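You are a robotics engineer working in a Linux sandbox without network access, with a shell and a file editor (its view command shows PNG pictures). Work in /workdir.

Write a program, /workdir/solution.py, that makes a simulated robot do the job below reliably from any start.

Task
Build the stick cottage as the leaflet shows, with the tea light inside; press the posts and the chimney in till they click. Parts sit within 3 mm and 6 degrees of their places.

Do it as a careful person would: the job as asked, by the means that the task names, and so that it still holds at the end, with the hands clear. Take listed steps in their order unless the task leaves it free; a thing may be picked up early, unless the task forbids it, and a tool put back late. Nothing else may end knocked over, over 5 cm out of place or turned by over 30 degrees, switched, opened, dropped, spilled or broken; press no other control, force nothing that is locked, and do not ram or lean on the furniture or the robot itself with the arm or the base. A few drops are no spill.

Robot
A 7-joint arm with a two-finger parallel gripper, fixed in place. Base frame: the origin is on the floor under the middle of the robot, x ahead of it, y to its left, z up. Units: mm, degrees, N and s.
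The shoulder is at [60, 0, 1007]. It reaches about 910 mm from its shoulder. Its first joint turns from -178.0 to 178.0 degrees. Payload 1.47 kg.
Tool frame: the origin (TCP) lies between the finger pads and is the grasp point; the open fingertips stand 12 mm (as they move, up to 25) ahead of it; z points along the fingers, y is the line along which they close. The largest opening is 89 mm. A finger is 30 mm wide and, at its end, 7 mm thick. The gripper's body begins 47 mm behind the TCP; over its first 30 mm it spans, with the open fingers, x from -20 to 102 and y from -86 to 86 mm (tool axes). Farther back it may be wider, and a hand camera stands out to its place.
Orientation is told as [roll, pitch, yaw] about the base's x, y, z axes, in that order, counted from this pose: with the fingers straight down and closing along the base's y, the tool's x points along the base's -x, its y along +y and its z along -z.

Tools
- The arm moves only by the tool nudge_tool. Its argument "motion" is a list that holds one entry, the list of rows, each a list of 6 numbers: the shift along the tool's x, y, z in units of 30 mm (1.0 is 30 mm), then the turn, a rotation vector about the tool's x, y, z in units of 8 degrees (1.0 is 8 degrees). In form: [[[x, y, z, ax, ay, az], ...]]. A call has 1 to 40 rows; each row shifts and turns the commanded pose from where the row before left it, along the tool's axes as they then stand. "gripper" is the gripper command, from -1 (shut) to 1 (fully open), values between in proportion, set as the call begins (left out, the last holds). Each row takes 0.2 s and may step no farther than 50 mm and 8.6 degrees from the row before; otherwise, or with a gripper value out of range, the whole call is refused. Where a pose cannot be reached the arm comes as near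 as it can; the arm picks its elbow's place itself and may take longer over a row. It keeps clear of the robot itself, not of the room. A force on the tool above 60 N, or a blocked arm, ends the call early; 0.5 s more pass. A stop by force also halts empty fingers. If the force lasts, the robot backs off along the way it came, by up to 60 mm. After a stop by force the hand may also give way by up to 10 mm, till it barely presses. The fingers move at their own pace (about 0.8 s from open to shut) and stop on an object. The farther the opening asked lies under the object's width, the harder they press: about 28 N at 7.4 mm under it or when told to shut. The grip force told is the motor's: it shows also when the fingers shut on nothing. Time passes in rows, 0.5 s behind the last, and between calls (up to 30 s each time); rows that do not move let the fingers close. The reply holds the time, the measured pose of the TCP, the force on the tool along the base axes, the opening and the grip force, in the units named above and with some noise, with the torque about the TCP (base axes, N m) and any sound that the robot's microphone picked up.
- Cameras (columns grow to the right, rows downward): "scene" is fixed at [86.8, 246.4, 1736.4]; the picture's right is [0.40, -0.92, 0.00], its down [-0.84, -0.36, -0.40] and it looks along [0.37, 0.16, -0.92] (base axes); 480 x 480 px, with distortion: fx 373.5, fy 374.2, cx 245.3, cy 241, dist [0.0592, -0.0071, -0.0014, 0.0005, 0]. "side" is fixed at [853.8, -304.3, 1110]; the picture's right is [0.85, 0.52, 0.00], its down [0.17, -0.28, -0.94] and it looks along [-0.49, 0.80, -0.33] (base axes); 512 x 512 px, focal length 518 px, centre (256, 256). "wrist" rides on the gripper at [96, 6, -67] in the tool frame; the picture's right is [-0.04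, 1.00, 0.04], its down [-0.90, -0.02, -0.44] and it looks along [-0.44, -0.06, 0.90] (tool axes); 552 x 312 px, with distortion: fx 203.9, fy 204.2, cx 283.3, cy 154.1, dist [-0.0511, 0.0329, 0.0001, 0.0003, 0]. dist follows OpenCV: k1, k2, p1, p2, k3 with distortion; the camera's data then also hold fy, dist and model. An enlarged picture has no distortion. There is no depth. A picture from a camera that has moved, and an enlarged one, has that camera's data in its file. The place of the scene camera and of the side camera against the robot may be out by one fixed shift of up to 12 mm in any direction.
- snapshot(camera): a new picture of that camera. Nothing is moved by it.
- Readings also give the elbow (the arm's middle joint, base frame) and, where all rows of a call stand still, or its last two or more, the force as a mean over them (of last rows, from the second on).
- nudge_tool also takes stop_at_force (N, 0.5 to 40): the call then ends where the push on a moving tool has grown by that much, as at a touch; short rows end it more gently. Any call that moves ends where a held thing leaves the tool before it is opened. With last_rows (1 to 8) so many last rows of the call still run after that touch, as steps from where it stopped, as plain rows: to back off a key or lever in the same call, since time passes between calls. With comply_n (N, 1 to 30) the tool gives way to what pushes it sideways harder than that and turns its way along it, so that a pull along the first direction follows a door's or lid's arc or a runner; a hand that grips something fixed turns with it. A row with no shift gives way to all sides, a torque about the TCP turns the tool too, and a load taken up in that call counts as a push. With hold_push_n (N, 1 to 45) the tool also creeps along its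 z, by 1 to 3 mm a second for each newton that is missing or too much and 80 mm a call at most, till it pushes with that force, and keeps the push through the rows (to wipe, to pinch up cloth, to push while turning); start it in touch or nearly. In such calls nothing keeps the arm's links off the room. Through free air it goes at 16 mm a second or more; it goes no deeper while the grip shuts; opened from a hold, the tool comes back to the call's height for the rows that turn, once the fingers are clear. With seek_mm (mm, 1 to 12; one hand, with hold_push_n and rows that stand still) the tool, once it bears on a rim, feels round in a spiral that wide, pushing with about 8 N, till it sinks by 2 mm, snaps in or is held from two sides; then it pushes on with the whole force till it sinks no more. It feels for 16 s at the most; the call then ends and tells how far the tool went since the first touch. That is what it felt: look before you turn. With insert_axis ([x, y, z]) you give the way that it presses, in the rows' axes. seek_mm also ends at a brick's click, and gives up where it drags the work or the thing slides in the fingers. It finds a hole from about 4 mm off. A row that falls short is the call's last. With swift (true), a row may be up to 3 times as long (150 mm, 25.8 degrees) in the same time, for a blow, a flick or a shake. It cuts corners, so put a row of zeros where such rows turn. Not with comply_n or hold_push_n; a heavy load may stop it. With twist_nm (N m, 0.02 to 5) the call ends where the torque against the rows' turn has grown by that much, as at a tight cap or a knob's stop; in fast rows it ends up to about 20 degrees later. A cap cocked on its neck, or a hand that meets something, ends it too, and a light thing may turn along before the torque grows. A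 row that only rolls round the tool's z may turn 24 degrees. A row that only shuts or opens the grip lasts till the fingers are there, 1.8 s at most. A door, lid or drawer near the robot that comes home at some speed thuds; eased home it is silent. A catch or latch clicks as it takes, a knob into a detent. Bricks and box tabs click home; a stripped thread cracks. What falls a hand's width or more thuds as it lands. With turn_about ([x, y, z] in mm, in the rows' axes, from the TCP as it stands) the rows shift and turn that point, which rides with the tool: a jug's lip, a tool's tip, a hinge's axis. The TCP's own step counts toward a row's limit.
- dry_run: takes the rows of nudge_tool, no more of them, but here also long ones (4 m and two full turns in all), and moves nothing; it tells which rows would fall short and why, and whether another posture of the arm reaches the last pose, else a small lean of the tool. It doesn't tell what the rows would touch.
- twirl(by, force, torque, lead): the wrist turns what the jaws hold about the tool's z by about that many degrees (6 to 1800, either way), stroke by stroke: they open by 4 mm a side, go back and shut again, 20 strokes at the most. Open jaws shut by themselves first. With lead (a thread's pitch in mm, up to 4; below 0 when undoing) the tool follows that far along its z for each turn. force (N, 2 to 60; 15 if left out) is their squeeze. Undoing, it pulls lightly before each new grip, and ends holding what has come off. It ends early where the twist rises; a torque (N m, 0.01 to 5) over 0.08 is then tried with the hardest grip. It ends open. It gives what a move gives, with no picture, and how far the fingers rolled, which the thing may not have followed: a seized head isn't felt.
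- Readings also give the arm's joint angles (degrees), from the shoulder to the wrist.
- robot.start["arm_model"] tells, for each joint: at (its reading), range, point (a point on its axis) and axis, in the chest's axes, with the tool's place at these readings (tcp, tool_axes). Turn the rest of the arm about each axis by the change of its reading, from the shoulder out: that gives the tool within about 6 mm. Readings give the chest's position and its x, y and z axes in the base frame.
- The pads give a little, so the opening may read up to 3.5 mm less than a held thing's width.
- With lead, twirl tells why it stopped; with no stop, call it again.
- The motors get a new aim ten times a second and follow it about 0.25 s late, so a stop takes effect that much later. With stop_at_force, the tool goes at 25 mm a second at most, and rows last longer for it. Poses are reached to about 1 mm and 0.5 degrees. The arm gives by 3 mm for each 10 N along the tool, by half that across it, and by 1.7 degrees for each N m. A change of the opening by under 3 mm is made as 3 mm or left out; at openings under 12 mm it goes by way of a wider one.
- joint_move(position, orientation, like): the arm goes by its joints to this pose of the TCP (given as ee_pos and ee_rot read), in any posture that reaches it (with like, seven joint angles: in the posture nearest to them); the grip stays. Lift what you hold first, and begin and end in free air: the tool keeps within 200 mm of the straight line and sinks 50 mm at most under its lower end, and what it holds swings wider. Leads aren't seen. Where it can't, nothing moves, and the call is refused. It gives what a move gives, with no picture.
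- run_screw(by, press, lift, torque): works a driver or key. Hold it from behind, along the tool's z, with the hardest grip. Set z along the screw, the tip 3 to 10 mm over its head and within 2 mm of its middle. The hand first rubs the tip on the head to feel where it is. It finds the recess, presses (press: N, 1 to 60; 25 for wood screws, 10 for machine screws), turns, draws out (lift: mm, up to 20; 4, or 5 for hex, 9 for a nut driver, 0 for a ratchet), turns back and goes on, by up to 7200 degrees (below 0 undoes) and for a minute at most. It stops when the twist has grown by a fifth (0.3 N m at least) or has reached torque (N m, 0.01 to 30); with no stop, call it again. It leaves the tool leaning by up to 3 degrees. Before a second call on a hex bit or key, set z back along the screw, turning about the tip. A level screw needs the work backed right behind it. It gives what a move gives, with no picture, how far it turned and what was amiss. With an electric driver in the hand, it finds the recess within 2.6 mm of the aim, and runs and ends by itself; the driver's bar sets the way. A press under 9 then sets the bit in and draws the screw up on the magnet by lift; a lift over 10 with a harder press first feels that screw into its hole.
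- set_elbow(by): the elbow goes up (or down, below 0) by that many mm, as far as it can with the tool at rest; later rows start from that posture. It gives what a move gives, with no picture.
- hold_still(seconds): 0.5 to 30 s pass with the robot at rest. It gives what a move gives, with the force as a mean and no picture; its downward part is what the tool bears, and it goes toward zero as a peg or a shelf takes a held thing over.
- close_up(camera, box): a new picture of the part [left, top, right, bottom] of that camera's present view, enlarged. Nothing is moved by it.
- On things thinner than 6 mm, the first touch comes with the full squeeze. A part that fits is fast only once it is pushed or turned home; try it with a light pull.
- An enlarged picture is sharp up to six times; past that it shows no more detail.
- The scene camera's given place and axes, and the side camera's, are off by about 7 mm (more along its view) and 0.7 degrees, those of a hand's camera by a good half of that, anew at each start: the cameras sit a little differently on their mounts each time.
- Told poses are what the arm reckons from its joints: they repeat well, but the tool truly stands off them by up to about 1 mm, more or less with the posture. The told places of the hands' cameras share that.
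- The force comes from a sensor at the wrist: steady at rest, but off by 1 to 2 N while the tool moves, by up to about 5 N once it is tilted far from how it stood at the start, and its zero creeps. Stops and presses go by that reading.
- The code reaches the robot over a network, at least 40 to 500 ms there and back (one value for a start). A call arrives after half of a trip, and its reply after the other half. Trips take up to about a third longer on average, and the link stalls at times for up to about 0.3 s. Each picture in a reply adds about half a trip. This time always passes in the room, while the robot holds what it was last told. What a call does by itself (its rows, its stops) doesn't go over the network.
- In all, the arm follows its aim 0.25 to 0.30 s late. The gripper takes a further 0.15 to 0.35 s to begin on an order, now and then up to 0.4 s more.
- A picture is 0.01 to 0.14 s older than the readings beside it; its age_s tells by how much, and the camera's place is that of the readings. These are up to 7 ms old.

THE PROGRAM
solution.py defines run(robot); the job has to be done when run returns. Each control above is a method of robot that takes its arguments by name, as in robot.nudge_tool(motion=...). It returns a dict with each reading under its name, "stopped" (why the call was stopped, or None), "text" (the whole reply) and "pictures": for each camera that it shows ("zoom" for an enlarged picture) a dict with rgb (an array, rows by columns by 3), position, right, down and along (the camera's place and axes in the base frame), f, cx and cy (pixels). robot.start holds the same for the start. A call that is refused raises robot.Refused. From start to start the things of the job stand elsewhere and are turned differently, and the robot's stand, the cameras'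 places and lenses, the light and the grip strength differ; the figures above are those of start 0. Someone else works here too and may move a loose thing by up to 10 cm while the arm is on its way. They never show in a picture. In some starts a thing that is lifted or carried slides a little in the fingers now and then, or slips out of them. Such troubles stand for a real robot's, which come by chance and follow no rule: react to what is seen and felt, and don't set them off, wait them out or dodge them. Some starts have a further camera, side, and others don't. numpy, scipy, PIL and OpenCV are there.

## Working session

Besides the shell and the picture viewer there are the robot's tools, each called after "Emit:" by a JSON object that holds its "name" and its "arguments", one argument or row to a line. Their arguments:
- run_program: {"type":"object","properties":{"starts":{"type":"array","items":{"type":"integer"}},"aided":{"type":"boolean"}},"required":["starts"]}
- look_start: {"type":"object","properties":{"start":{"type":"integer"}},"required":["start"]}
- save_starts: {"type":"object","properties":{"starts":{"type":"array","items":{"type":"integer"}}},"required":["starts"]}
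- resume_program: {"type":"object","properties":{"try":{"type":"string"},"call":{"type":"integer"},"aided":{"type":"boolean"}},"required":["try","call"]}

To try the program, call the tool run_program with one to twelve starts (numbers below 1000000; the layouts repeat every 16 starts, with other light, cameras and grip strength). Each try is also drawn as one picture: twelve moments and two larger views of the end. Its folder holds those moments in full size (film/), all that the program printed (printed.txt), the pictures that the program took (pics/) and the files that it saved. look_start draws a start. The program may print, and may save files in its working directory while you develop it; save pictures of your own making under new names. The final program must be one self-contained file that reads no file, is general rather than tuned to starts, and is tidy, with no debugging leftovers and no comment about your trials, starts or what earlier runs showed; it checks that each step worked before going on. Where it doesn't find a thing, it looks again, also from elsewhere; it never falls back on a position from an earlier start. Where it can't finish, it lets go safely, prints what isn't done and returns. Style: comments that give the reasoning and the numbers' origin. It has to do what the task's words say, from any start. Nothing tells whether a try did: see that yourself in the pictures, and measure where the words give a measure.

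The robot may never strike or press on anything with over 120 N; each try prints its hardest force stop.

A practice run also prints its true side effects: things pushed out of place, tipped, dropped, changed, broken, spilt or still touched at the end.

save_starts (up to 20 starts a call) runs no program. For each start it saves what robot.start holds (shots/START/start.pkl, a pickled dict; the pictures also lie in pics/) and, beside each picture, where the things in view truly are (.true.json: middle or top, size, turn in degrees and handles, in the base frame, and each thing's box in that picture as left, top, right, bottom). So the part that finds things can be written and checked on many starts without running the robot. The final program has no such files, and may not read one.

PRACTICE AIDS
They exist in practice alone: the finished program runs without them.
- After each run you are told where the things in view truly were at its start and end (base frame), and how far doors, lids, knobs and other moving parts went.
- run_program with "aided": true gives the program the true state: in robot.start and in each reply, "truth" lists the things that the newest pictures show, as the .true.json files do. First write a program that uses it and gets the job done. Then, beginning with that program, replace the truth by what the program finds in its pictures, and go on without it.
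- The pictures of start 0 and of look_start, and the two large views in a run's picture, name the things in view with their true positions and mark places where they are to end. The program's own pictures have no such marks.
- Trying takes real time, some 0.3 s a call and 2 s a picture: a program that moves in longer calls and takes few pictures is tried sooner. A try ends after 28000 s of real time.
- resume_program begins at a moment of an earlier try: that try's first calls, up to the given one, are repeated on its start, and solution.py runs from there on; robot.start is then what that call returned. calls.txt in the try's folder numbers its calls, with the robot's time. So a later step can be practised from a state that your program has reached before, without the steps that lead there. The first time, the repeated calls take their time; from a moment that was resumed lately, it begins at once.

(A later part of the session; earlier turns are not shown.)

```bash
cd /workdir && cat src/30_vision.py src/40_arm.py
```

```text
# ----------------------------------------------------------------------------
# Pictures, and fitting shapes to the edges in them.
# ----------------------------------------------------------------------------

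# Hue (degrees) and saturation spans of the kit's paints, generous for changes of light.
PAINTS = {"green": (85, 160, 0.25, 1.1), "teal": (168, 203, 0.35, 1.1), "pink": (310, 346, 0.35, 1.1),
          "red": (348, 373, 0.55, 1.1), "orange": (12, 35, 0.62, 1.1), "yellow": (38, 60, 0.6, 1.1),
          "wood": (24, 50, 0.22, 0.64), "brown": (10, 35, 0.42, 0.76)}


def ramp(x, zero, one):
    return np.clip((x - zero) / (one - zero), 0, 1)


def likeness(rgb, colour):
    """How much each pixel looks like that paint, from 0 to 1."""
    hue, sat, value = cv2.split(cv2.cvtColor(rgb, cv2.COLOR_RGB2HSV))
    if colour == "white":
        blue = (rgb[..., 2] - rgb[..., 0]) / (value + 1)   # 0.1 on the grey kit board
        return ramp(sat, 0.2, 0.1) * ramp(blue, 0.075, 0.045) * ramp(value, 50, 70)
    low, high, pale, deep = PAINTS[colour]
    away = np.abs(hue - (low + high) / 2)
    return (ramp(np.minimum(away, 360 - away) - (high - low) / 2, 3, -3) * ramp(value, 12, 28)
            * ramp(sat, pale - 0.05, pale + 0.05) * ramp(sat, deep + 0.05, deep - 0.05))


class View:
    """An enlarged picture (free of distortion) with its camera's place."""

    def __init__(self, picture, correction=np.eye(4), balance=1.0, hand=()):
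        rgb = np.minimum(np.asarray(picture["rgb"]) * balance, 255 * np.min(balance))   # burnt-out white stays white
        self.image = cv2.GaussianBlur(np.uint16(rgb * 64), (0, 0), 0.7)   # in 64ths: half the memory of floats
        axes = np.array([picture["right"], picture["down"], picture["along"]], float).T
        self.told = pose(picture["position"], Rotation.from_matrix(axes).as_matrix())
        self.camera = self.told @ correction
        self.f = picture["f"]
        self.centre = np.array([picture["cx"], picture["cy"]]) - 0.5   # told from the first pixel's corner
        self.size = np.array(self.image.shape[1::-1])
        self.hand = list(hand)   # (shape, pose) of what rides on the arm and may hide things

    @property
    def eye(self):
        return self.camera[:3, 3]

    @property
    def matrix(self):
        return np.c_[self.f * EX, self.f * EY, [*self.centre, 1]] @ inv(self.camera)[:3]

    def project(self, points):
        local = (points - self.eye) @ self.camera[:3, :3]
        return self.f * local[..., :2] / np.maximum(local[..., 2:], 1) + self.centre

    def rays(self, pixels):
        flat = (np.atleast_2d(pixels) - self.centre) / self.f
        return unit(np.c_[flat, np.ones(len(flat))] @ self.camera[:3, :3].T)

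    def on_level(self, pixels, z):
        rays = self.rays(pixels)
        return self.eye + rays * (z - self.eye[2]) / np.minimum(rays[:, 2:], -1e-3)

    def holds(self, pixels, margin=0):
        return np.all((pixels >= margin) & (pixels <= self.size - 1 - margin), axis=-1)

    def grain(self, point):
        """The size of a pixel at that point, in mm."""
        return norm(point - self.eye) / self.f

    def silhouette(self, things, colour=None):
        """The pixels that these (shape, pose) cover, or cover in that paint. A shape's later solids hide its earlier ones."""
        covered = np.zeros(self.image.shape[:2], np.uint8)
        for shape, T in things:
            if colour is None or colour in shape.colours:
                image = np.zeros_like(covered)
                for paint, corners in zip(shape.colours, (apply(T, solid) for solid in shape.solids)):
                    if np.min((corners - self.eye) @ self.camera[:3, 2]) > 5:
                        hull = cv2.convexHull(self.project(corners).round().astype(np.int32))
                        cv2.fillConvexPoly(image, hull, int(colour in (None, paint)))
                covered |= image
        return covered > 0

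    def rgb(self, pixels=None):
        """The colours at a 2-D array of pixel positions, or all over."""
        return np.float32(self.image if pixels is None else sample(self.image, pixels)) / 64


def sample(image, pixels):
    """Interpolated values at a 2-D array of pixel positions."""
    pieces = np.array_split(np.float32(pixels), len(pixels) // 30000 + 1)   # remap takes 32767 rows at most
    return np.concatenate([cv2.remap(image, p, None, cv2.INTER_LINEAR, borderMode=cv2.BORDER_REPLICATE) for p in pieces])


def first_hits(things, eye, points):
    """Along the sight lines to the points: distance, colour and index of the first thing met."""
    rays = unit(points - eye)
    nearest, colour, which = np.full(len(rays), np.inf), np.full(len(rays), "", "U8"), np.full(len(rays), -1)
    for i, (shape, T) in enumerate(things):
        near = np.flatnonzero(norm(np.cross(rays, apply(T, shape.middle) - eye), axis=1) <= shape.radius)
        if len(near):
            t, c = shape.cast(apply(inv(T), eye), rays[near] @ T[:3, :3])
            won = t < nearest[near]
            nearest[near[won]], colour[near[won]], which[near[won]] = t[won], c[won], i
    return nearest, colour, which


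@dataclass
class Outline:
    """Points on a shape's edges that show in a view."""
    points: np.ndarray    # in the shape's frame
    normals: np.ndarray   # in the picture, pointing off the material
    colours: np.ndarray
    rims: np.ndarray


def outline(view, shape, T, others=(), spacing=5):
    """Where the shape should show against another colour, and its holes' rims."""
    a, b, n1, n2, colours, rims = shape.edges
    eye = apply(inv(T), view.eye)
    facing1, facing2 = (np.sum(n * unit(eye - a), axis=1) for n in (n1, n2))
    shown = np.flatnonzero(np.where(rims, facing1 > 0.25, facing1 * facing2 < 0))
    lengths = np.minimum(norm(view.project(apply(T, a[shown])) - view.project(apply(T, b[shown])), axis=1), 2000)
    ends = np.cumsum(lengths)
    marks = np.arange(spacing / 2, ends[-1], spacing)
    k = np.searchsorted(ends, marks)
    e = shown[k]
    local = b[e] + (a[e] - b[e]) * ((ends[k] - marks) / lengths[k])[:, None]
    inside = view.holds(view.project(apply(T, local)), 3)
    local, e = local[inside], e[inside]
    out = unit(np.cross(b[e] - a[e], local - eye))
    out *= np.sign(np.sum(out * np.where(rims[e, None], n2[e], n1[e] + n2[e]), axis=1))[:, None]
    points, out = apply(T, local), out @ T[:3, :3].T
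    distance = norm(points - view.eye, axis=1)
    aside = out * (1.5 * distance / view.f)[:, None]   # a pixel and a half
    things = [(shape, T), *others, *view.hand]
    _, within, owner = first_hits(things, view.eye, points - aside / 2)
    reach, beyond, _ = first_hits(things, view.eye, points + aside)
    clear = first_hits(things, view.eye, points + aside / 30)[0] > distance - 0.5
    keep = clear & (owner == 0) & (within == colours[e]) & (rims[e] | (beyond != colours[e])) & (reach > distance - 6)
    normals = unit((out @ view.camera[:3, :3])[:, :2])
    return Outline(local[keep], normals[keep], colours[e][keep], rims[e][keep])


def find_edges(view, line, T, reach):
    """For each outline point the likeliest edge within reach (pixels) across it, and how good it is."""
    start = view.project(apply(T, line.points))
    steps = np.arange(-np.ceil(reach) - 2, np.ceil(reach) + 2.1, 0.5)
    probes = start[:, None] + steps[:, None] * line.normals[:, None]
    rgb = view.rgb(probes)
    change = np.gradient(rgb, 0.5, axis=1)
    slope = np.where(line.rims[:, None], np.maximum(-change[..., 1], 0) * 1.5, norm(change, axis=2))
    like = np.zeros(slope.shape)
    for colour in set(line.colours):
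        rows = line.colours == colour
        like[rows] = likeness(rgb[rows], colour)
    mid, before, after = slope[:, 4:-4], slope[:, 3:-5], slope[:, 5:-3]
    contrast = mid / (rgb[:, 4:-4].max(2) + 30)
    # The paint has to show just inside the edge and, except at a rim, to end there.
    paint = np.maximum(like[:, :-8], like[:, 2:-6]) * (1 - np.where(line.rims, 0, 0.75)[:, None] * like[:, 8:])
    quality = ((mid >= before) & (mid > after)) * ramp(contrast, 0.015, 0.07) * (0.1 + 0.9 * paint)
    best = (quality * (1 + contrast) * (1 - 0.5 * (steps[4:-4] / np.ceil(reach)) ** 2)).argmax(1)
    rows = np.arange(len(best))
    m, lo, hi = mid[rows, best], before[rows, best], after[rows, best]
    along = steps[4:-4][best] + np.clip(0.25 * (hi - lo) / np.maximum(2 * m - lo - hi, 1e-6), -0.25, 0.25)
    return start + along[:, None] * line.normals, quality[rows, best]


def belied(view, shape, T, others):
    """Whether the view should show the shape at that pose and doesn't."""
    line = outline(view, shape, T, others)
    if len(line.points) < 20:
        return False
    quality = find_edges(view, line, T, max(2.5, 1 / view.grain(apply(T, shape.middle))))[1]
    note('   shown', float(np.mean(quality > 0.3)))  #DBG
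    return np.mean(quality > 0.3) < 0.3


def fit(shape, T, views, others=(), slack=(5, 5, 5, 5, 5, 5), reaches=(4, 2, 1, 0.6), axes=np.eye(3)):
    """Move the shape until its outline lies on the edges in all views.

    slack is how far, along and about the given axes, the pose may be expected to lie from the first
    guess, and reaches are the search distances in mm, round by round. Gives
    the pose and the share of the outline that has a fitting edge within 0.4 mm or a pixel."""
    prior = T
    springs = np.kron(np.eye(2), axes) / slack
    stiffness = springs @ springs.T
    share = 0.0
    for reach in reaches:
        seen = []
        for view in views:
            grain = view.grain(apply(T, shape.middle))
            line = outline(view, shape, T, others, spacing=max(3, shape.radius / grain / 35))
            if len(line.points) > 5:
                seen.append((view, line, grain, *find_edges(view, line, T, max(2.5, reach / grain))))
        if not seen:
            return T, 0.0
        for softness in (0.6, 0.4, 0.25, 0.25):
            normal, push = stiffness.copy(), -stiffness @ offset(prior, T)
            good = total = 0
            for view, line, grain, found, quality in seen:
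                points = apply(T, line.points)
                pixels = view.project(points)
                miss = np.sum((found - pixels) * line.normals, axis=1) * grain
                depth = (points - view.eye) @ view.camera[:3, 2]
                pull = np.c_[line.normals * view.f, -np.sum(line.normals * (pixels - view.centre), axis=1)]
                pull = pull * (grain / depth)[:, None] @ view.camera[:3, :3].T
                J = np.c_[pull, np.radians(np.cross(points - T[:3, 3], pull))]
                # Neighbouring points err alike, so each counts as if it were good to 0.7 mm only.
                weight = quality / (1 + (miss / max(softness * reach, 0.5 * grain)) ** 2) ** 2 / 0.7 ** 2
                normal += J.T @ (J * weight[:, None])
                push += J.T @ (weight * miss)
                good += np.sum(np.minimum(2 * quality, 1) * (np.abs(miss) < max(0.4, grain)))
                total += len(miss)
            T, share = nudged(T, np.linalg.solve(normal, push)), good / (total + 15)
    return T, share


def slide_on_pads(view, shape, tool, in_hand, others):
    """The shift and turn in the plane of the pads (tool frame) that best explains where a held part shows.

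    The camera lies in that plane, so only the short edges that cross it tell anything, and they leave a slide
    along the line of sight open. All slides are tried, and of those that fit about as well the least is taken."""
    line = outline(view, shape, tool @ in_hand, others, spacing=1.5)
    points = apply(in_hand, line.points)
    way = unit(view.project(apply(tool, points + EX)) - view.project(apply(tool, points)))
    telling = np.flatnonzero(np.abs(np.sum(way * line.normals, axis=1)) > 0.6)
    telling = telling[~line.rims[telling]][::len(telling) // 120 + 1]
    steps = np.arange(-9, 9.1, 0.5)
    shifts = np.array([(x, 0, z) for x in steps for z in steps])
    on_pads, best, highest = shift(0, 0, 16), np.eye(4), -np.inf
    for by in (0, *np.outer((1, -1), (0.7, 1.4, 2.1, 3, 4, 5, 6, 8, 10, 13)).ravel()):
        turned, evidence = on_pads @ turn(0, by, 0) @ inv(on_pads), np.zeros(len(shifts))
        for colour in set(line.colours[telling]):
            rows = telling[line.colours[telling] == colour]
            pixels = cv2.perspectiveTransform(apply(turned, points[rows]) + shifts[:, None], view.matrix @ tool)
            deep, within, inner, outer, beyond = (view.rgb(pixels + k * line.normals[rows]) for k in (-13, -4, -2, 2, 4))
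            contrast = norm(inner - outer, axis=2) / (norm(inner + outer, axis=2) / 2 + 30)
            # A face that gleams looks grey; then the paint has to show farther in.
            gleam = ramp(within.min(2) / (within.max(2) + 1), 0.6, 0.75) * likeness(deep, colour)
            paint = np.maximum(likeness(within, colour), 0.85 * gleam) * (1 - 0.75 * likeness(beyond, colour))
            evidence += np.sum(contrast / (contrast + 0.08) * (0.25 + 0.75 * paint), axis=1) / (len(telling) + 5)
        merit = evidence - 0.02 * norm(shifts, axis=1) - 0.05 * abs(by) ** 0.7
        if merit.max() > highest:
            best, highest = pose(shifts[merit.argmax()]) @ turned, merit.max()
    note('   evidence', float(highest))  #DBG
    return best


def see_hold(view, part, tool, in_hand, others):
    """How a held part lies in the tool frame: first how it has tipped toward either pad, then how it has slid."""
    hinge, top = unit(np.cross(EY, in_hand[:3, 2])), pose(apply(in_hand, part.shape.high * UP))
    fits = []
    for by in range(-part.kind.wobble, part.kind.wobble + 1, 3):
        guess = tool @ top @ turn(*hinge * by) @ inv(top) @ in_hand
        T, share = fit(part.shape, guess, [view], others, (0.05, 0.5, 0.05, 1.5, 0.05, 1.5), (2, 1, 0.6), tool[:3, :3])
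        fits.append((share - 0.012 * abs(by), inv(tool) @ T))
    in_hand = max(fits, key=lambda found: found[0])[1]
    return slide_on_pads(view, part.shape, tool, in_hand, others) @ in_hand


# ----------------------------------------------------------------------------
# The arm: its kinematics, and the robot's controls in terms of poses.
# ----------------------------------------------------------------------------

HAND_DOWN = np.diag([-1.0, 1, -1])   # the tool's axes at zero roll, pitch and yaw
FULL_OPENING = 89.0
ROW_UNITS = np.array([30, 30, 30, 8, 8, 8.0])
MOST_ROWS = 40
ARM_LENGTH = 642.0   # from the shoulder to the wrist's pivot, with the elbow 4 degrees from where the arm gives up


class Mishap(Exception):
    """Something went otherwise than planned; the step in hand has to be thought over."""


class NoWay(Mishap):
    """The arm can't get where it should without touching something."""


class Hopeless(Exception):
    """Trying again won't help."""


def hand_facing(azimuth):
    """The tool's axes with the fingers straight down and the camera's side toward that azimuth."""
    return turn(0, 0, azimuth + 180)[:3, :3] @ HAND_DOWN


def line_to(start, goal, step=35.0, angle_step=7.0):
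    """Poses along the straight way, one for each row."""
    whole = offset(start, goal)
    n = int(max(norm(whole[:3]) / step, norm(whole[3:]) / angle_step)) + 1
    return [nudged(start, whole * (i + 1) / n) for i in range(n)]


class Arm:
    def __init__(self, robot):
        self.robot = robot
        start, model = robot.start, robot.start["arm_model"]
        self.chest = pose(start["chest position"], np.array(start["chest axes"]).T)
        self.zero, self.pivots, self.hinges = (np.array(model[k], float) for k in ("at", "point", "axis"))
        self.zero_tool = pose(model["tcp"], np.array(model["tool_axes"]).T)
        self.shoulder = apply(self.chest, self.pivots[0])
        self.limits = np.array(model["range"], float) + (8, -8)   # room for corrections
        self.limits[3, 0] = 35   # the elbow is straight at 23 degrees, and the arm gives up some 11 before
        self.clicked = False   # set by any click that the microphone picks up
        self.held, self.in_hand = None, None   # the part in the fingers and its pose in the tool frame
        self.read(start)
        self.aim = self.tool   # the commanded pose, from which rows are counted
        self.free_force = self.force   # the last reading with the hand touching nothing
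        self.lens = start["pictures"]["wrist"]
        self.mount = inv(self.tool) @ View(self.lens).told
        self.correction = np.eye(4)   # from the wrist camera's told place to its true one
        self.balance = np.ones(3)     # gains that take out its colour cast

    def read(self, reply):
        self.tool = pose(reply["ee_pos"], Rotation.from_euler("xyz", reply["ee_rot"], True).as_matrix() @ HAND_DOWN)
        self.joints = np.array(reply["joint angles"], float)
        self.force = np.array(reply.get("mean force", reply["wrist_force"]), float)
        self.opening = float(reply["width"])
        self.stopped = reply["stopped"]
        self.listen(reply)
        note_reply(self, reply)  #DBG

    def listen(self, reply):
        self.clicked |= any(sound in str(reply.get("heard")) for sound in ("snap", "click"))

    def chain(self, joints):
        """The tool's pose, and each joint's place and axis, at these joint angles."""
        T, places, axes = self.chest, [], []
        for pivot, hinge, by in zip(self.pivots, self.hinges, np.radians(joints - self.zero)):
            places.append(T[:3, :3] @ pivot + T[:3, 3])
            axes.append(T[:3, :3] @ hinge)
            R = cv2.Rodrigues(hinge * by)[0]
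            T = T @ pose(pivot - R @ pivot, R)
        return T @ self.zero_tool, np.array(places), np.array(axes)

    def wrist(self, T):
        """From the shoulder to the point on the tool's axis that lies 76 mm beside the wrist's pivot."""
        return T[..., :3, 3] - 247 * T[..., :3, 2] - self.shoulder

    def stretch(self, T):
        """The least distance from the shoulder to the wrist's pivot."""
        wrist, axis = self.wrist(T), T[..., :3, 2]
        return np.hypot(np.sum(wrist * axis, axis=-1), norm(np.cross(wrist, axis), axis=-1) - 76)

    def reaches(self, T):
        return (norm(self.wrist(T), axis=-1) > 260) & (self.stretch(T) < ARM_LENGTH + 4)

    def eased(self, T, in_hand):
        """The pose, leant toward the shoulder by as little as brings it within reach. The foot of the part
        in the hand, or else the fingertips, stay in place."""
        centre = apply(T, (0, 0, 25) if in_hand is None else in_hand[:3, 3])
        for _ in range(8):
            if (excess := self.stretch(T) - ARM_LENGTH) < 0.1:
                break
            lever = self.shoulder + self.wrist(T) - centre
            lean = unit(np.cross(lever, self.shoulder - centre)) * min(np.degrees(excess / norm(lever)), 3)
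            T = pose(centre) @ turn(*lean) @ pose(-centre) @ T
        return T

    def posture(self, T):
        """Joint angles with the elbow up that give this pose, or None."""
        for forearm_roll in (0, 80, -80) if self.reaches(T) else ():
            q = np.array([heading(self.wrist(T)), 20, 0, 90, forearm_roll, 60, 0.0])
            q[6] = heading((inv(self.chain(q)[0]) @ T)[:3, 0])
            for _ in range(35):
                now, places, axes = self.chain(q)
                miss = offset(now, T)
                if norm(miss[:3]) < 0.3 and norm(miss[3:]) < 0.1:
                    q[[4, 6]] = (q[[4, 6]] + 180) % 360 - 180
                    if np.all((q >= self.limits[:, 0]) & (q <= self.limits[:, 1])) and abs(q[4]) < 135:
                        return q
                    break
                # A degree of turn counts as 4 mm. The upper arm's roll stays at zero: that is elbow up.
                J = np.c_[np.radians(np.cross(axes, now[:3, 3] - places)), 4 * axes].T * (np.arange(7) != 2)
                step = J.T @ np.linalg.solve(J @ J.T + 0.02 * np.eye(6), miss * (1, 1, 1, 4, 4, 4))
                q += step * min(1, 25 / np.abs(step).max())
                q[3] = max(q[3], 30)
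        return None

    def rows(self, poses):
        rows, last = [], self.aim
        for T in poses:
            step = inv(last) @ T
            rows.append((np.r_[step[:3, 3], rotvec(step)] / ROW_UNITS).tolist())
            last = T
        return rows

    def dry_run(self, poses):
        sparse = [self.eased(T, self.in_hand) for T in poses[::-1][::len(poses) // MOST_ROWS + 1][::-1]]
        text = self.robot.dry_run(motion=[self.rows(sparse)])["text"]
        note('   dry:', text[:200]) if 'short' in text else None  #DBG
        return text

    def can_follow(self, poses):
        return "would fall short: row" not in self.dry_run(poses)

    def can_assume(self, T):
        """Whether some posture gives this pose without the arm meeting the robot's body."""
        verdict = self.dry_run([T])
        return "would fall short: row" not in verdict or "another posture" in verdict

    def follow(self, poses, rest=1, opening=None, touch=None, loaded=False):
        """Run through the poses. Gives True if a touch of that many newtons, as asked for, ended the move."""
        extra = {} if opening is None else {"gripper": float(np.clip(2 * opening / FULL_OPENING - 1, -1, 1))}
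        if touch is not None:
            extra["stop_at_force"] = float(touch)
        poses = [self.eased(T, self.in_hand) for T in poses + poses[-1:] * rest]
        for first in range(0, len(poses), MOST_ROWS):
            batch = poses[first:first + MOST_ROWS]
            self.read(self.robot.nudge_tool(motion=[self.rows(batch)], **extra))
            # Counting the next rows from the measured pose makes up for this move's small miss.
            # Under load the arm stands off its aim by design, and that must not be made up for.
            self.aim = batch[-1] if loaded and not self.stopped else self.tool
            if touch is not None and "as much as was asked" in (self.stopped or ""):
                return True
            distance, turned = gap(batch[-1], self.tool)
            if self.stopped or not loaded and (distance > 7 or turned > 3):
                raise Mishap(self.stopped or "the arm fell short of its aim")
        return False

    def move(self, goal, step=35.0, **how):
        return self.follow(line_to(self.aim, goal, step), **how)

    def poise(self, goal):
        """Come to rest at a pose near by in free air, to some tenths of a millimetre."""
        goal = self.eased(goal, self.in_hand)
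        for _ in range(3):
            self.move(goal, step=8, rest=2)
            distance, turned = gap(goal, self.tool)
            if distance < 0.6 and turned < 0.4:
                break
        self.free_force = self.force

    def set_opening(self, opening):
        # The fingers begin up to 0.75 s late and take 0.8 s for the whole way; a call lasts 0.5 s past its rows.
        self.follow([self.aim], rest=2 + int(abs(opening - self.opening) / 20), opening=opening)

    def push(self, limit, lowest):
        """From a light touch, push straight down in small steps until a click, that force or that height
        of the TCP; then ease off. Gives True if the force was reached."""
        start, zero, drift = self.tool, self.free_force, np.zeros(3)
        outward = unit((start[:3, 3] - self.shoulder) * (1, 1, 0))
        for _ in range(25):
            force = self.force - zero
            if force[2] > limit or self.clicked or self.tool[2, 3] < lowest:
                break
            # The arm gives by 1 mm for 1.8 N, and as it bends the hand tips and wanders outward by a quarter
            # of that, which drags the kit along. So lean against that, and follow what sideways force is left.
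            aside = np.clip(force, -8, 8) * (1, 1, 0)
            drift += 0.03 * aside
            down = np.clip((limit + 1 - force[2]) / 1.8, 1, 3.5 if force[2] > 2 else 2)
            step = drift + 0.15 * aside - down * (UP + 0.2 * outward * (force[2] > 2))
            self.follow([nudged(self.aim, np.r_[step, offset(self.tool, start)[3:]])], rest=2, loaded=True)
        reached = self.force[2] - zero[2] > limit
        self.move(self.tool, step=8)
        return reached

    def raise_elbow(self):
        """The elbow drifts sideways from move to move, and all plans take it to be up."""
        if abs(self.joints[2]) > 20:
            self.read(self.robot.set_elbow(by=400))
            self.aim = self.tool

    def swing(self, goal, posture):
        """Go by the joints, in free air."""
        angles = Rotation.from_matrix(goal[:3, :3] @ HAND_DOWN).as_euler("xyz", True)
        try:
            self.read(self.robot.joint_move(position=goal[:3, 3].tolist(), orientation=angles.tolist(),
                                            like=posture.tolist()))
        except self.robot.Refused as refusal:
            raise NoWay(str(refusal)) from refusal
        self.aim = self.tool
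        if self.stopped:
            raise Mishap(self.stopped)

    def enlarge(self, low=(0, 0), high=(1, 1)):
        """A new wrist picture of the part between these shares of the whole view's width and height."""
        size = np.tile(self.lens["rgb"].shape[1::-1], 2)
        reply = self.robot.close_up(camera="wrist", box=[int(round(v)) for v in np.r_[low, high] * size])
        self.listen(reply)
        note_picture(self, reply)  #DBG
        fingers = [(finger_shape(round(self.opening)), self.tool)]
        return View(reply["pictures"]["zoom"], self.correction, self.balance, fingers)

    def look(self, points, margin=8.0):
        """A wrist picture enlarged on these points, with a margin in mm."""
        size = np.array(self.lens["rgb"].shape[1::-1], float)
        local = apply(inv(self.tool @ self.mount @ self.correction), points)
        flat = np.clip(local[:, :2] / np.maximum(local[:, 2:], 20), -1.5, 1.5)
        r2 = np.sum(flat ** 2, axis=1, keepdims=True)
        k1, k2 = self.lens.get("dist", (0, 0))[:2]
        pixels = self.lens["f"] * flat * (1 + k1 * r2 + k2 * r2 ** 2) + (self.lens["cx"], self.lens["cy"])
        pad = margin * self.lens["f"] / max(local[:, 2].mean(), 50)
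        low, high = np.clip((pixels.min(0) - pad) / size, 0, 1), np.clip((pixels.max(0) + pad) / size, 0, 1)
        half = max(*(high - low), 1 / 6) / 2   # sharp up to six times
        middle = np.clip((low + high) / 2, half, 1 - half)
        return self.enlarge(middle - half, middle + half)

    def tiles(self):
        """Most of the view as four enlarged pictures: in the plain one thin parts lose their colour."""
        return [self.enlarge((x, y), (x + 0.43, y + 0.43)) for x in (0.08, 0.49) for y in (0, 0.4)]
```

```bash
cd /workdir && cat src/50_scene.py src/60_setup.py
```

```text
# ----------------------------------------------------------------------------
# What stands where, and how the hand gets about without touching it.
# ----------------------------------------------------------------------------


@dataclass(eq=False)
class Part:
    name: str
    shape: Shape
    kind: Kind = None
    pose: np.ndarray = None   # None while it isn't known where the part is
    seated: bool = False
    last_seen: np.ndarray = None

    def lose(self):
        self.last_seen, self.pose = self.pose, None

    @property
    def middle(self):
        return apply(self.pose, self.shape.middle)

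    @property
    def corners(self):
        return apply(self.pose, self.shape.hull)


class Scene:
    def __init__(self, base_pose, scale):
        self.scale = scale
        self.base = Part("baseboard", baseboard_shape(scale), pose=base_pose, seated=True)
        self.kit = base_pose @ shift(0, -20 * scale, -16 * scale)   # stops hold the baseboard there
        self.holders = Part("holders", holders_shape(scale), pose=self.kit)
        self.levels = base_pose[2, 3] - scale * np.array([25, 16, 0])   # table, kit board, baseboard
        # In the order in which they are best looked for: large and plainly coloured ones first.
        stock = [(1, "roof", roof_shape(scale), ROOF)]
        stock += [(count, name, panel_shape(colour, scale), panel_kind(colour)) for count, name, colour in
                  ((1, "plain wall", "pink"), (2, "window panel", "teal"), (1, "door panel", "yellow"))]
        stock += [(1, "chimney", chimney_shape(scale), CHIMNEY), (1, "tea light", light_shape(scale), LIGHT),
                  (4, "post", post_shape(scale), POST), (2, "fence", fence_shape(scale), FENCE)]
        self.parts = [Part(*rest) for count, *rest in stock for _ in range(count)]
        # The leaflet leans back behind the kit board; this sheet lies before it wherever it stands there.
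        x, z = (a.ravel() for a in np.meshgrid(np.arange(-320, 321, 10), np.arange(0, 291, 10)))
        leaflet = np.c_[x, 185 + 0.45 * z, z]
        # A wall stands at the table's left end, 650 from the kit's middle.
        y, z = (a.ravel() for a in np.meshgrid(np.arange(-400, 401, 25), np.arange(0, 601, 25)))
        self.bounds = apply(self.kit, np.vstack([leaflet, np.c_[0 * y - 630, y, z]]))

    def floor(self, points, spread=0.0):
        """The height of the table, kit board or baseboard under each point."""
        height = np.full(len(points), self.levels[0])
        for T, half, level in ((self.kit, (440, 160), self.levels[1]), (self.base.pose, (95, 110), self.levels[2])):
            height[np.all(np.abs(apply(inv(T), points)[:, :2]) < self.scale * np.array(half) + spread, axis=1)] = level
        return height

    def grounded(self, part, T):
        """The pose of a lying part, lifted out of the floor: heights are seen to a millimetre only, and
        the fingertips have little more than that to take a thin one by."""
        corners = apply(T, part.shape.hull)
        sunk = np.max(self.floor(corners, spread=-3.0) - corners[:, 2])
        return raised(T, np.clip(sunk, 0, 2)) if abs(T[2, 2]) < 0.7 else T

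    def in_work_area(self, points, margin=0.0):
        """Whether the points lie over the table about the kit, between its front edge and the leaflet."""
        x, y = apply(inv(self.kit), points)[:, :2].T
        return (np.abs(x) < 590 + margin) & (y > -205 - margin) & (y < np.where(np.abs(x) < 330, 168, 270) + margin)

    def holder_poses(self, part):
        return [self.kit @ pose(T[:3, 3] * self.scale, T[:3, :3]) for T in part.kind.holders]

    def fits_at(self, part, T, margin=4.0):
        """Whether the part would keep clear of all other parts at that pose."""
        neighbours = [apply(P, shape.skin) for shape, P in self.things(self.base, self.holders, part)]
        return all(part.shape.depth(apply(inv(T), points)).min() > margin for points in neighbours)

    def free_holders(self, part):
        return [T for T in self.holder_poses(part) if self.fits_at(part, T)]

    def in_holder(self, part, T):
        return any(norm((T - H)[:3, 3]) < 6 and min(gap(T @ spin, H)[1] for spin in part.kind.spins) < 8
                   for H in self.holder_poses(part))

    def things(self, *without):
        """(shape, pose) of all that is known, as it may hide things in a picture."""
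        return [(p.shape, p.pose) for p in (self.base, self.holders, *self.parts)
                if p.pose is not None and p not in without]

    def obstacles(self, *without):
        return np.vstack([self.bounds] + [apply(T, shape.skin) for shape, T in self.things(self.base, *without)])

    def ceiling(self, *without):
        """The height that no loose part exceeds, wherever someone may have put it since it was seen."""
        loose = [p for p in self.parts if not p.seated and p not in without]
        return self.levels[1] + max((np.ptp(p.shape.corners[:, 2]) for p in loose), default=0)

    def floor_room(self, tool, opening):
        """How far the hand stays over the floor, even if it leans by a degree more than it should."""
        local = hand_boxes(round(opening))[2]
        points = apply(tool, local)
        return np.min(points[:, 2] - self.floor(points, spread=2.0) + np.radians(np.minimum(local[:, 2], 0)))


def room(points, tool, opening, enough=15.0):
    """The distance between the hand and the nearest of the points, up to enough."""
    middles, halves, edges = hand_boxes(round(opening))
    points = points[points[:, 2] > (edges @ tool[2, :3]).min() + tool[2, 3] - enough]
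    local = between((points - tool[:3, 3]) @ tool[:3, :3], (middles - halves).min(0) - enough, (middles + halves).max(0) + enough)
    if not len(local):
        return enough
    outside = np.maximum(np.abs(local[:, None] - middles) - halves, 0)
    return min(enough, np.sqrt(np.einsum("ijk,ijk->ij", outside, outside).min()))


class Pilot:
    """Takes the hand, and what it holds, from place to place."""

    def __init__(self, arm, scene):
        self.arm, self.scene = arm, scene

    def crossing(self, start, goal, q_start, q_goal):
        """A straight way on which the hand turns as the joints would turn it, so that the wrist
        goes round on the side where it has room. It starts and ends gently."""
        shares = np.linspace(0, 1, 13)
        turns = [self.arm.chain(q_start + (q_goal - q_start) * share)[0] for share in shares]
        miss = offset(turns[0], start)[3:], offset(turns[-1], goal)[3:]
        marks = [pose(start[:3, 3] + (goal - start)[:3, 3] * share,
                      (turn(*(miss[0] * (1 - share) + miss[1] * share)) @ T)[:3, :3]) for share, T in zip(shares, turns)]
        rows = np.cumsum([0] + [max(d / 40, a / 7.5, 1e-3) for d, a in map(gap, marks, marks[1:])])
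        n = int(rows[-1]) + 2
        paces = np.r_[0.5, np.ones(n - 2), 0.5]
        at = np.interp(np.cumsum(paces) / paces.sum() * rows[-1], rows, np.arange(13))
        return [nudged(marks[i], offset(marks[i], marks[i + 1]) * (a - i)) for a in at for i in [min(int(a), 11)]]

    def routes(self, goal, opening):
        """Ways (up, across, down) that pass 12 mm clear of everything, from the lowest on.
        Carrying low keeps a fall short, should the part slip out."""
        arm, scene, start, held = self.arm, self.scene, self.arm.aim, self.arm.held
        points = scene.obstacles(held)
        tree = cKDTree(points) if held else None
        distance, turned = gap(start, raised(goal, start[2, 3] - goal[2, 3]))
        ceiling = scene.ceiling(held) + 4 if distance > 25 or turned > 15 else -np.inf

        def clear(T, margin):
            T = arm.eased(T, arm.in_hand)
            hand = apply(T, hand_boxes(round(opening))[2])
            if hand[:, 2].min() < ceiling or scene.floor_room(T, opening) < margin or room(points, T, opening) < margin:
                return False
            if not held:
                return True
            skin = apply(T @ arm.in_hand, held.shape.skin[::3])
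            return (np.min(skin[:, 2] - np.maximum(scene.floor(skin, spread=margin) + 0.6 * margin, ceiling)) > 0
                    and tree.query(skin, distance_upper_bound=margin)[0].min() > 0.8 * margin)

        def column_clear(T, top):
            return all(room(points, raised(T, h), opening) > 1.5 for h in np.arange(12, top - T[2, 3], 12))

        level = max(start[2, 3], goal[2, 3])
        highest = max(level, scene.levels[0] + 380)
        while level <= highest:
            a, b = raised(start, level - start[2, 3]), raised(goal, level - goal[2, 3])
            level += 15
            if not (clear(a, 10) and clear(b, 10)) or (q := arm.posture(arm.eased(b, arm.in_hand))) is None:
                continue
            across = self.crossing(a, b, arm.joints, q)
            dense = [T for p, q in zip([a] + across, across) for T in line_to(p, q, 12, 4)]
            if all(clear(T, 12) for T in dense[:-1]) and column_clear(start, a[2, 3]) and column_clear(goal, b[2, 3]):
                yield line_to(start, a) + across + line_to(b, goal, 30)
                level += 60

    def try_to_go(self, goal, opening=None, onward=()):
        """Take a clear way that the arm can follow, and go on from through the onward poses, if there is one."""
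        arm = self.arm
        arm.raise_elbow()
        for way in self.routes(goal, max(arm.opening, opening or 0)):
            if arm.can_follow(way + list(onward)):
                arm.follow(way, opening=opening)
                return True
        note('   no route')  #DBG
        return False

    def go(self, goal, opening=None, onward=()):
        """Move to a pose in free air; the fingers take the opening on the way."""
        if not self.try_to_go(goal, opening, onward):
            self.go_round(goal)
            if not self.try_to_go(goal, opening, onward):
                raise NoWay("there is no clear way for the arm")

    def go_round(self, goal):
        """Take up the goal's posture by the joints, high over the kit and at an easy reach."""
        arm = self.arm

        def aloft(T):
            for reach in (450, 550, 380, 620):
                spot = arm.shoulder + reach * unit(arm.wrist(T) * (1, 1, 0)) + 247 * T[:3, 2]
                high = pose((*spot[:2], self.scene.levels[0] + 340), T[:3, :3])
                if (q := arm.posture(high)) is not None:
                    return high, q
            raise NoWay("there is no clear way for the arm")

        if arm.aim[2, 3] < self.scene.levels[0] + 320 and not self.try_to_go(aloft(arm.aim)[0]):
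            raise NoWay("there is no clear way up for the arm")
        arm.swing(*aloft(goal))

    def viewpoints(self, target, azimuth, elevation, distance, centred, facing):
        """Clear poses that put the camera about there with the target in view, beside the fingers; best first."""
        arm, points = self.arm, self.scene.obstacles()
        # Slopes of the sight line in the tool's axes: the picture's middle lies at 0.49 toward the fingers.
        low, high = ((-0.55, -0.12), (-0.35, 0.12)) if centred else ((-0.62, -0.36), (-0.2, 0.36))
        for aside, higher, farther in ((0, 0, 1), (20, 5, 1), (-20, 5, 1), (0, 10, 1.25), (45, 8, 1.1), (-45, 8, 1.1),
                                       (0, 20, 1.5), (90, 10, 1.3), (-90, 10, 1.3), (180, 0, 1.4)):
            sight = -(turn(0, 0, azimuth + aside) @ turn(0, -elevation - higher, 0))[:3, 0]
            options = []
            for side in np.arange(0, 360, 45) + azimuth + aside if facing is None else [facing]:
                R = hand_facing(side)
                local = sight @ R
                wanted = R @ unit([*np.clip(local[:2] / local[2], low, high), 1])
                lean = angle(wanted, sight)
                R = turn(*(unit(np.cross(wanted, sight)) * lean))[:3, :3] @ R
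                T = pose(target - sight * distance * farther - R @ arm.mount[:3, 3], R)
                if self.scene.floor_room(T, FULL_OPENING) > 20 and room(points, T, FULL_OPENING, 20) >= 20:
                    if (q := arm.posture(T)) is not None and q[3] > 46:
                        options.append((np.abs(q - arm.joints).max() + 3 * lean, T))
            yield from (T for _, T in sorted(options, key=lambda option: option[0])[:2])

    def view_from(self, target, azimuth, elevation, distance, centred=False, facing=None):
        """Bring the camera to look at the target from about that side. Gives False if the arm can't."""
        for T in self.viewpoints(target, azimuth, elevation, distance, centred, facing):
            with suppress(Mishap):
                if abs(self.arm.joints[2]) > 80:   # the shoulder has turned over, which raising the elbow can't undo
                    self.go_round(T)
                if self.try_to_go(T, FULL_OPENING):
                    return True
        return False

    def look_round(self, centre, distance):
        """Wide views of a place from four sides, beginning on the side where the camera is."""
        views = []
        for aside in np.array([65, 150, -150, -65]) * (1 if self.arm.joints[6] < 0 else -1):
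            if self.view_from(centre, self.outward(centre) + aside, 54, distance, centred=True):
                views += self.arm.tiles()
        return views

    def outward(self, point):
        """The azimuth from the robot to that point."""
        return heading(point - self.arm.shoulder)


# ----------------------------------------------------------------------------
# Finding the baseboard, and setting the wrist camera right on it.
# ----------------------------------------------------------------------------

USUAL_SCALE = 0.955   # a first guess only: kits differ by a few percent


def largest_patch(view, colour):
    contours = cv2.findContours(np.uint8(likeness(view.rgb(), colour) > 0.5), cv2.RETR_EXTERNAL, cv2.CHAIN_APPROX_NONE)[0]
    return max(contours, key=cv2.contourArea)[:, 0].astype(float) if contours else None


def spot_baseboard(view, shape):
    """The baseboard's pose from one view that shows all of it, or None."""
    patch = largest_patch(view, "green")
    if patch is None or len(patch) < 100:
        return None
    # Laid on any level plane the patch is a rectangle; its size there tells how far down the true plane is.
    level = view.on_level(patch, view.eye[2] - 300)
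    middle, sides, yaw = cv2.minAreaRect(level[:, :2].astype(np.float32))
    stretch = np.sum((shape.high - shape.low)[:2]) / max(sum(sides), 1)
    middle = view.eye + (np.array([*middle, view.eye[2] - 300]) - view.eye) * stretch
    fits = [fit(shape, pose(middle) @ turn(0, 0, yaw + quarter), [view], slack=(10, 10, 20, 1, 1, 5),
                reaches=(8, 4, 2, 1)) for quarter in (0, 90, 180, 270)]
    T, share = max(fits, key=lambda f: f[1])
    return T if share > 0.65 else None


def find_baseboard(arm):
    """Look down from high up: first toward the green that the scene camera shows, then all round."""
    size = arm.robot.start["pictures"]["scene"]["rgb"].shape
    overview = View(arm.robot.close_up(camera="scene", box=[0, 0, size[1], size[0]])["pictures"]["zoom"])
    patch = largest_patch(overview, "green")
    pixel = overview.size / 2 if patch is None else patch.mean(0)
    toward = heading(overview.on_level(pixel, arm.shoulder[2] - 260)[0] - arm.shoulder)   # at about a table's height
    shape = baseboard_shape(USUAL_SCALE)
    for aside, reach in itertools.product((0, -35, 35, -70, 70), (440, 330)):
        azimuth = toward + aside
        place = arm.shoulder + turn(0, 0, azimuth)[:3, 0] * reach + 120 * UP
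        T = pose(place, hand_facing(azimuth)) @ turn(0, 20, 0)   # tipped so that the camera looks down
        if (q := arm.posture(T)) is None:
            continue
        try:
            arm.swing(T, q)
        except NoWay:
            continue
        view = arm.enlarge()
        if (found := spot_baseboard(view, shape)) is not None:
            scene = Scene(pose(found[:3, 3]) @ turn(0, 0, heading(found[:3, 0])), USUAL_SCALE)
            arm.balance = colour_balance(view, scene)
            return scene
    raise Mishap("the baseboard is nowhere to be seen")


def colour_balance(view, scene):
    """Gains that give the kit board beside the baseboard its own bluish grey, as it shows next to white."""
    spots = [(x, y, 0) for x in range(-135, 136, 9) for y in range(-153, 154, 9) if abs(x) > 108 or y < -105]
    pixels = view.project(apply(scene.kit, np.array(spots) * scene.scale))
    colours = view.rgb(pixels[view.holds(pixels)][None])[0]
    return np.array([0.935, 1, 1.04]) / np.median(colours / np.maximum(colours[:, 1:2], 1), axis=0)


def feel_lawn(pilot):
    """The baseboard's height, by a light touch with the shut fingertips where a picture shows bare lawn."""
    arm, scene = pilot.arm, pilot.scene
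    view = arm.look(scene.base.corners)
    spots = apply(scene.base.pose, np.array([(0, 75, 0), (55, 28, 0), (-55, 28, 0)]) * scene.scale)
    bare = likeness(view.rgb(view.project(spots[:, None] + lathe((7, 0), (14, 0), (21, 0)))), "green").mean(1)
    spot = spots[bare.argmax()]
    T = pose(spot + fingertip(0) * UP, hand_facing(pilot.outward(spot)))
    pilot.go(raised(T, 130), opening=0)
    arm.move(raised(T, 10))
    if not arm.move(raised(T, -8), step=2, touch=3):
        raise Mishap("the baseboard isn't felt where it is seen")
    height = arm.tool[2, 3] - fingertip(0)
    arm.move(raised(T, 130))
    return height


def calibrate(arm, guess):
    """The wrist camera's told place is some 4 mm out, and the sockets allow little more than 1. Views of
    the baseboard from all round and one touch give its true place, the baseboard's pose and the kit's scale."""
    pilot, shape, rough = Pilot(arm, guess), guess.base.shape, guess.base.pose
    outward, matches = pilot.outward(rough[:3, 3]), []
    # Turning the hand shows where the camera sits on it; shifting it unturned, sideways and up, shows the scale.
    # The distances keep the fingertips over the tallest parts, which aren't located yet.
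    for facing, aside, elevation, distance in (
            (0, 180, 80, 430), (-110, 180, 70, 430), (-110, 180, 55, 300), (-110, -50, 50, 310), (0, -90, 50, 310),
            (0, 180, 58, 300), (0, 0, 65, 260), (0, 90, 50, 310), (110, 50, 50, 310), (110, 180, 55, 300),
            (110, 180, 70, 430)):
        if not pilot.view_from(rough[:3, 3], outward + aside, elevation, distance, facing=outward + facing):
            continue
        view = arm.look(guess.base.corners, 18)
        T = spot_baseboard(view, shape)
        if T is not None:
            line = outline(view, shape, T, spacing=4)
            found, quality = find_edges(view, line, T, 2)
            matches.append((view, line, found, quality * view.grain(T[:3, 3])))
    if len(matches) < 5:
        raise Mishap("the baseboard shows too badly to measure it")
    # Unknowns, with how far each may be expected off: the baseboard's pose, the camera's, the scale,
    # and for each view what the arm's reckoning of its own pose is out by.
    spread = np.r_[30, 30, 30, 0.01, 0.01, 5, 4, 4, 4, 0.5, 0.5, 0.5, 0.05, ([0.4] * 3 + [0.06] * 3) * len(matches)]

    def misses(x, height):
        T, correction, rows = nudged(rough, x[:6]), nudged(np.eye(4), x[6:12]), []
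        for (view, line, found, weight), error in zip(matches, x[13:].reshape(-1, 6)):
            view.camera = nudged(view.told, error) @ correction
            points = apply(T if height is None else raised(T, height - T[2, 3]), line.points * (1 + x[12]))
            rows.append(np.sum((view.project(points) - found) * line.normals, axis=1) * weight)
        return np.r_[np.arcsinh(np.concatenate(rows) / 0.5), x / spread]   # false edges count for less

    def solve(x, height=None):
        x = least_squares(misses, x, x_scale=spread, args=(height,), ftol=1e-5).x
        if height is not None:
            x[2] = height - rough[2, 3]
        note('calibration', x[:13], 'scale', str(USUAL_SCALE * (1 + x[12]))[:6], 'mad', 0.3 * np.median(np.abs(misses(x, height))))  #DBG
        arm.correction = nudged(np.eye(4), x[6:12])
        return x, Scene(nudged(rough, x[:6]), USUAL_SCALE * (1 + x[12]))

    x, seen = solve(np.zeros(len(spread)))
    return solve(x, feel_lawn(Pilot(arm, seen)))[1]
```

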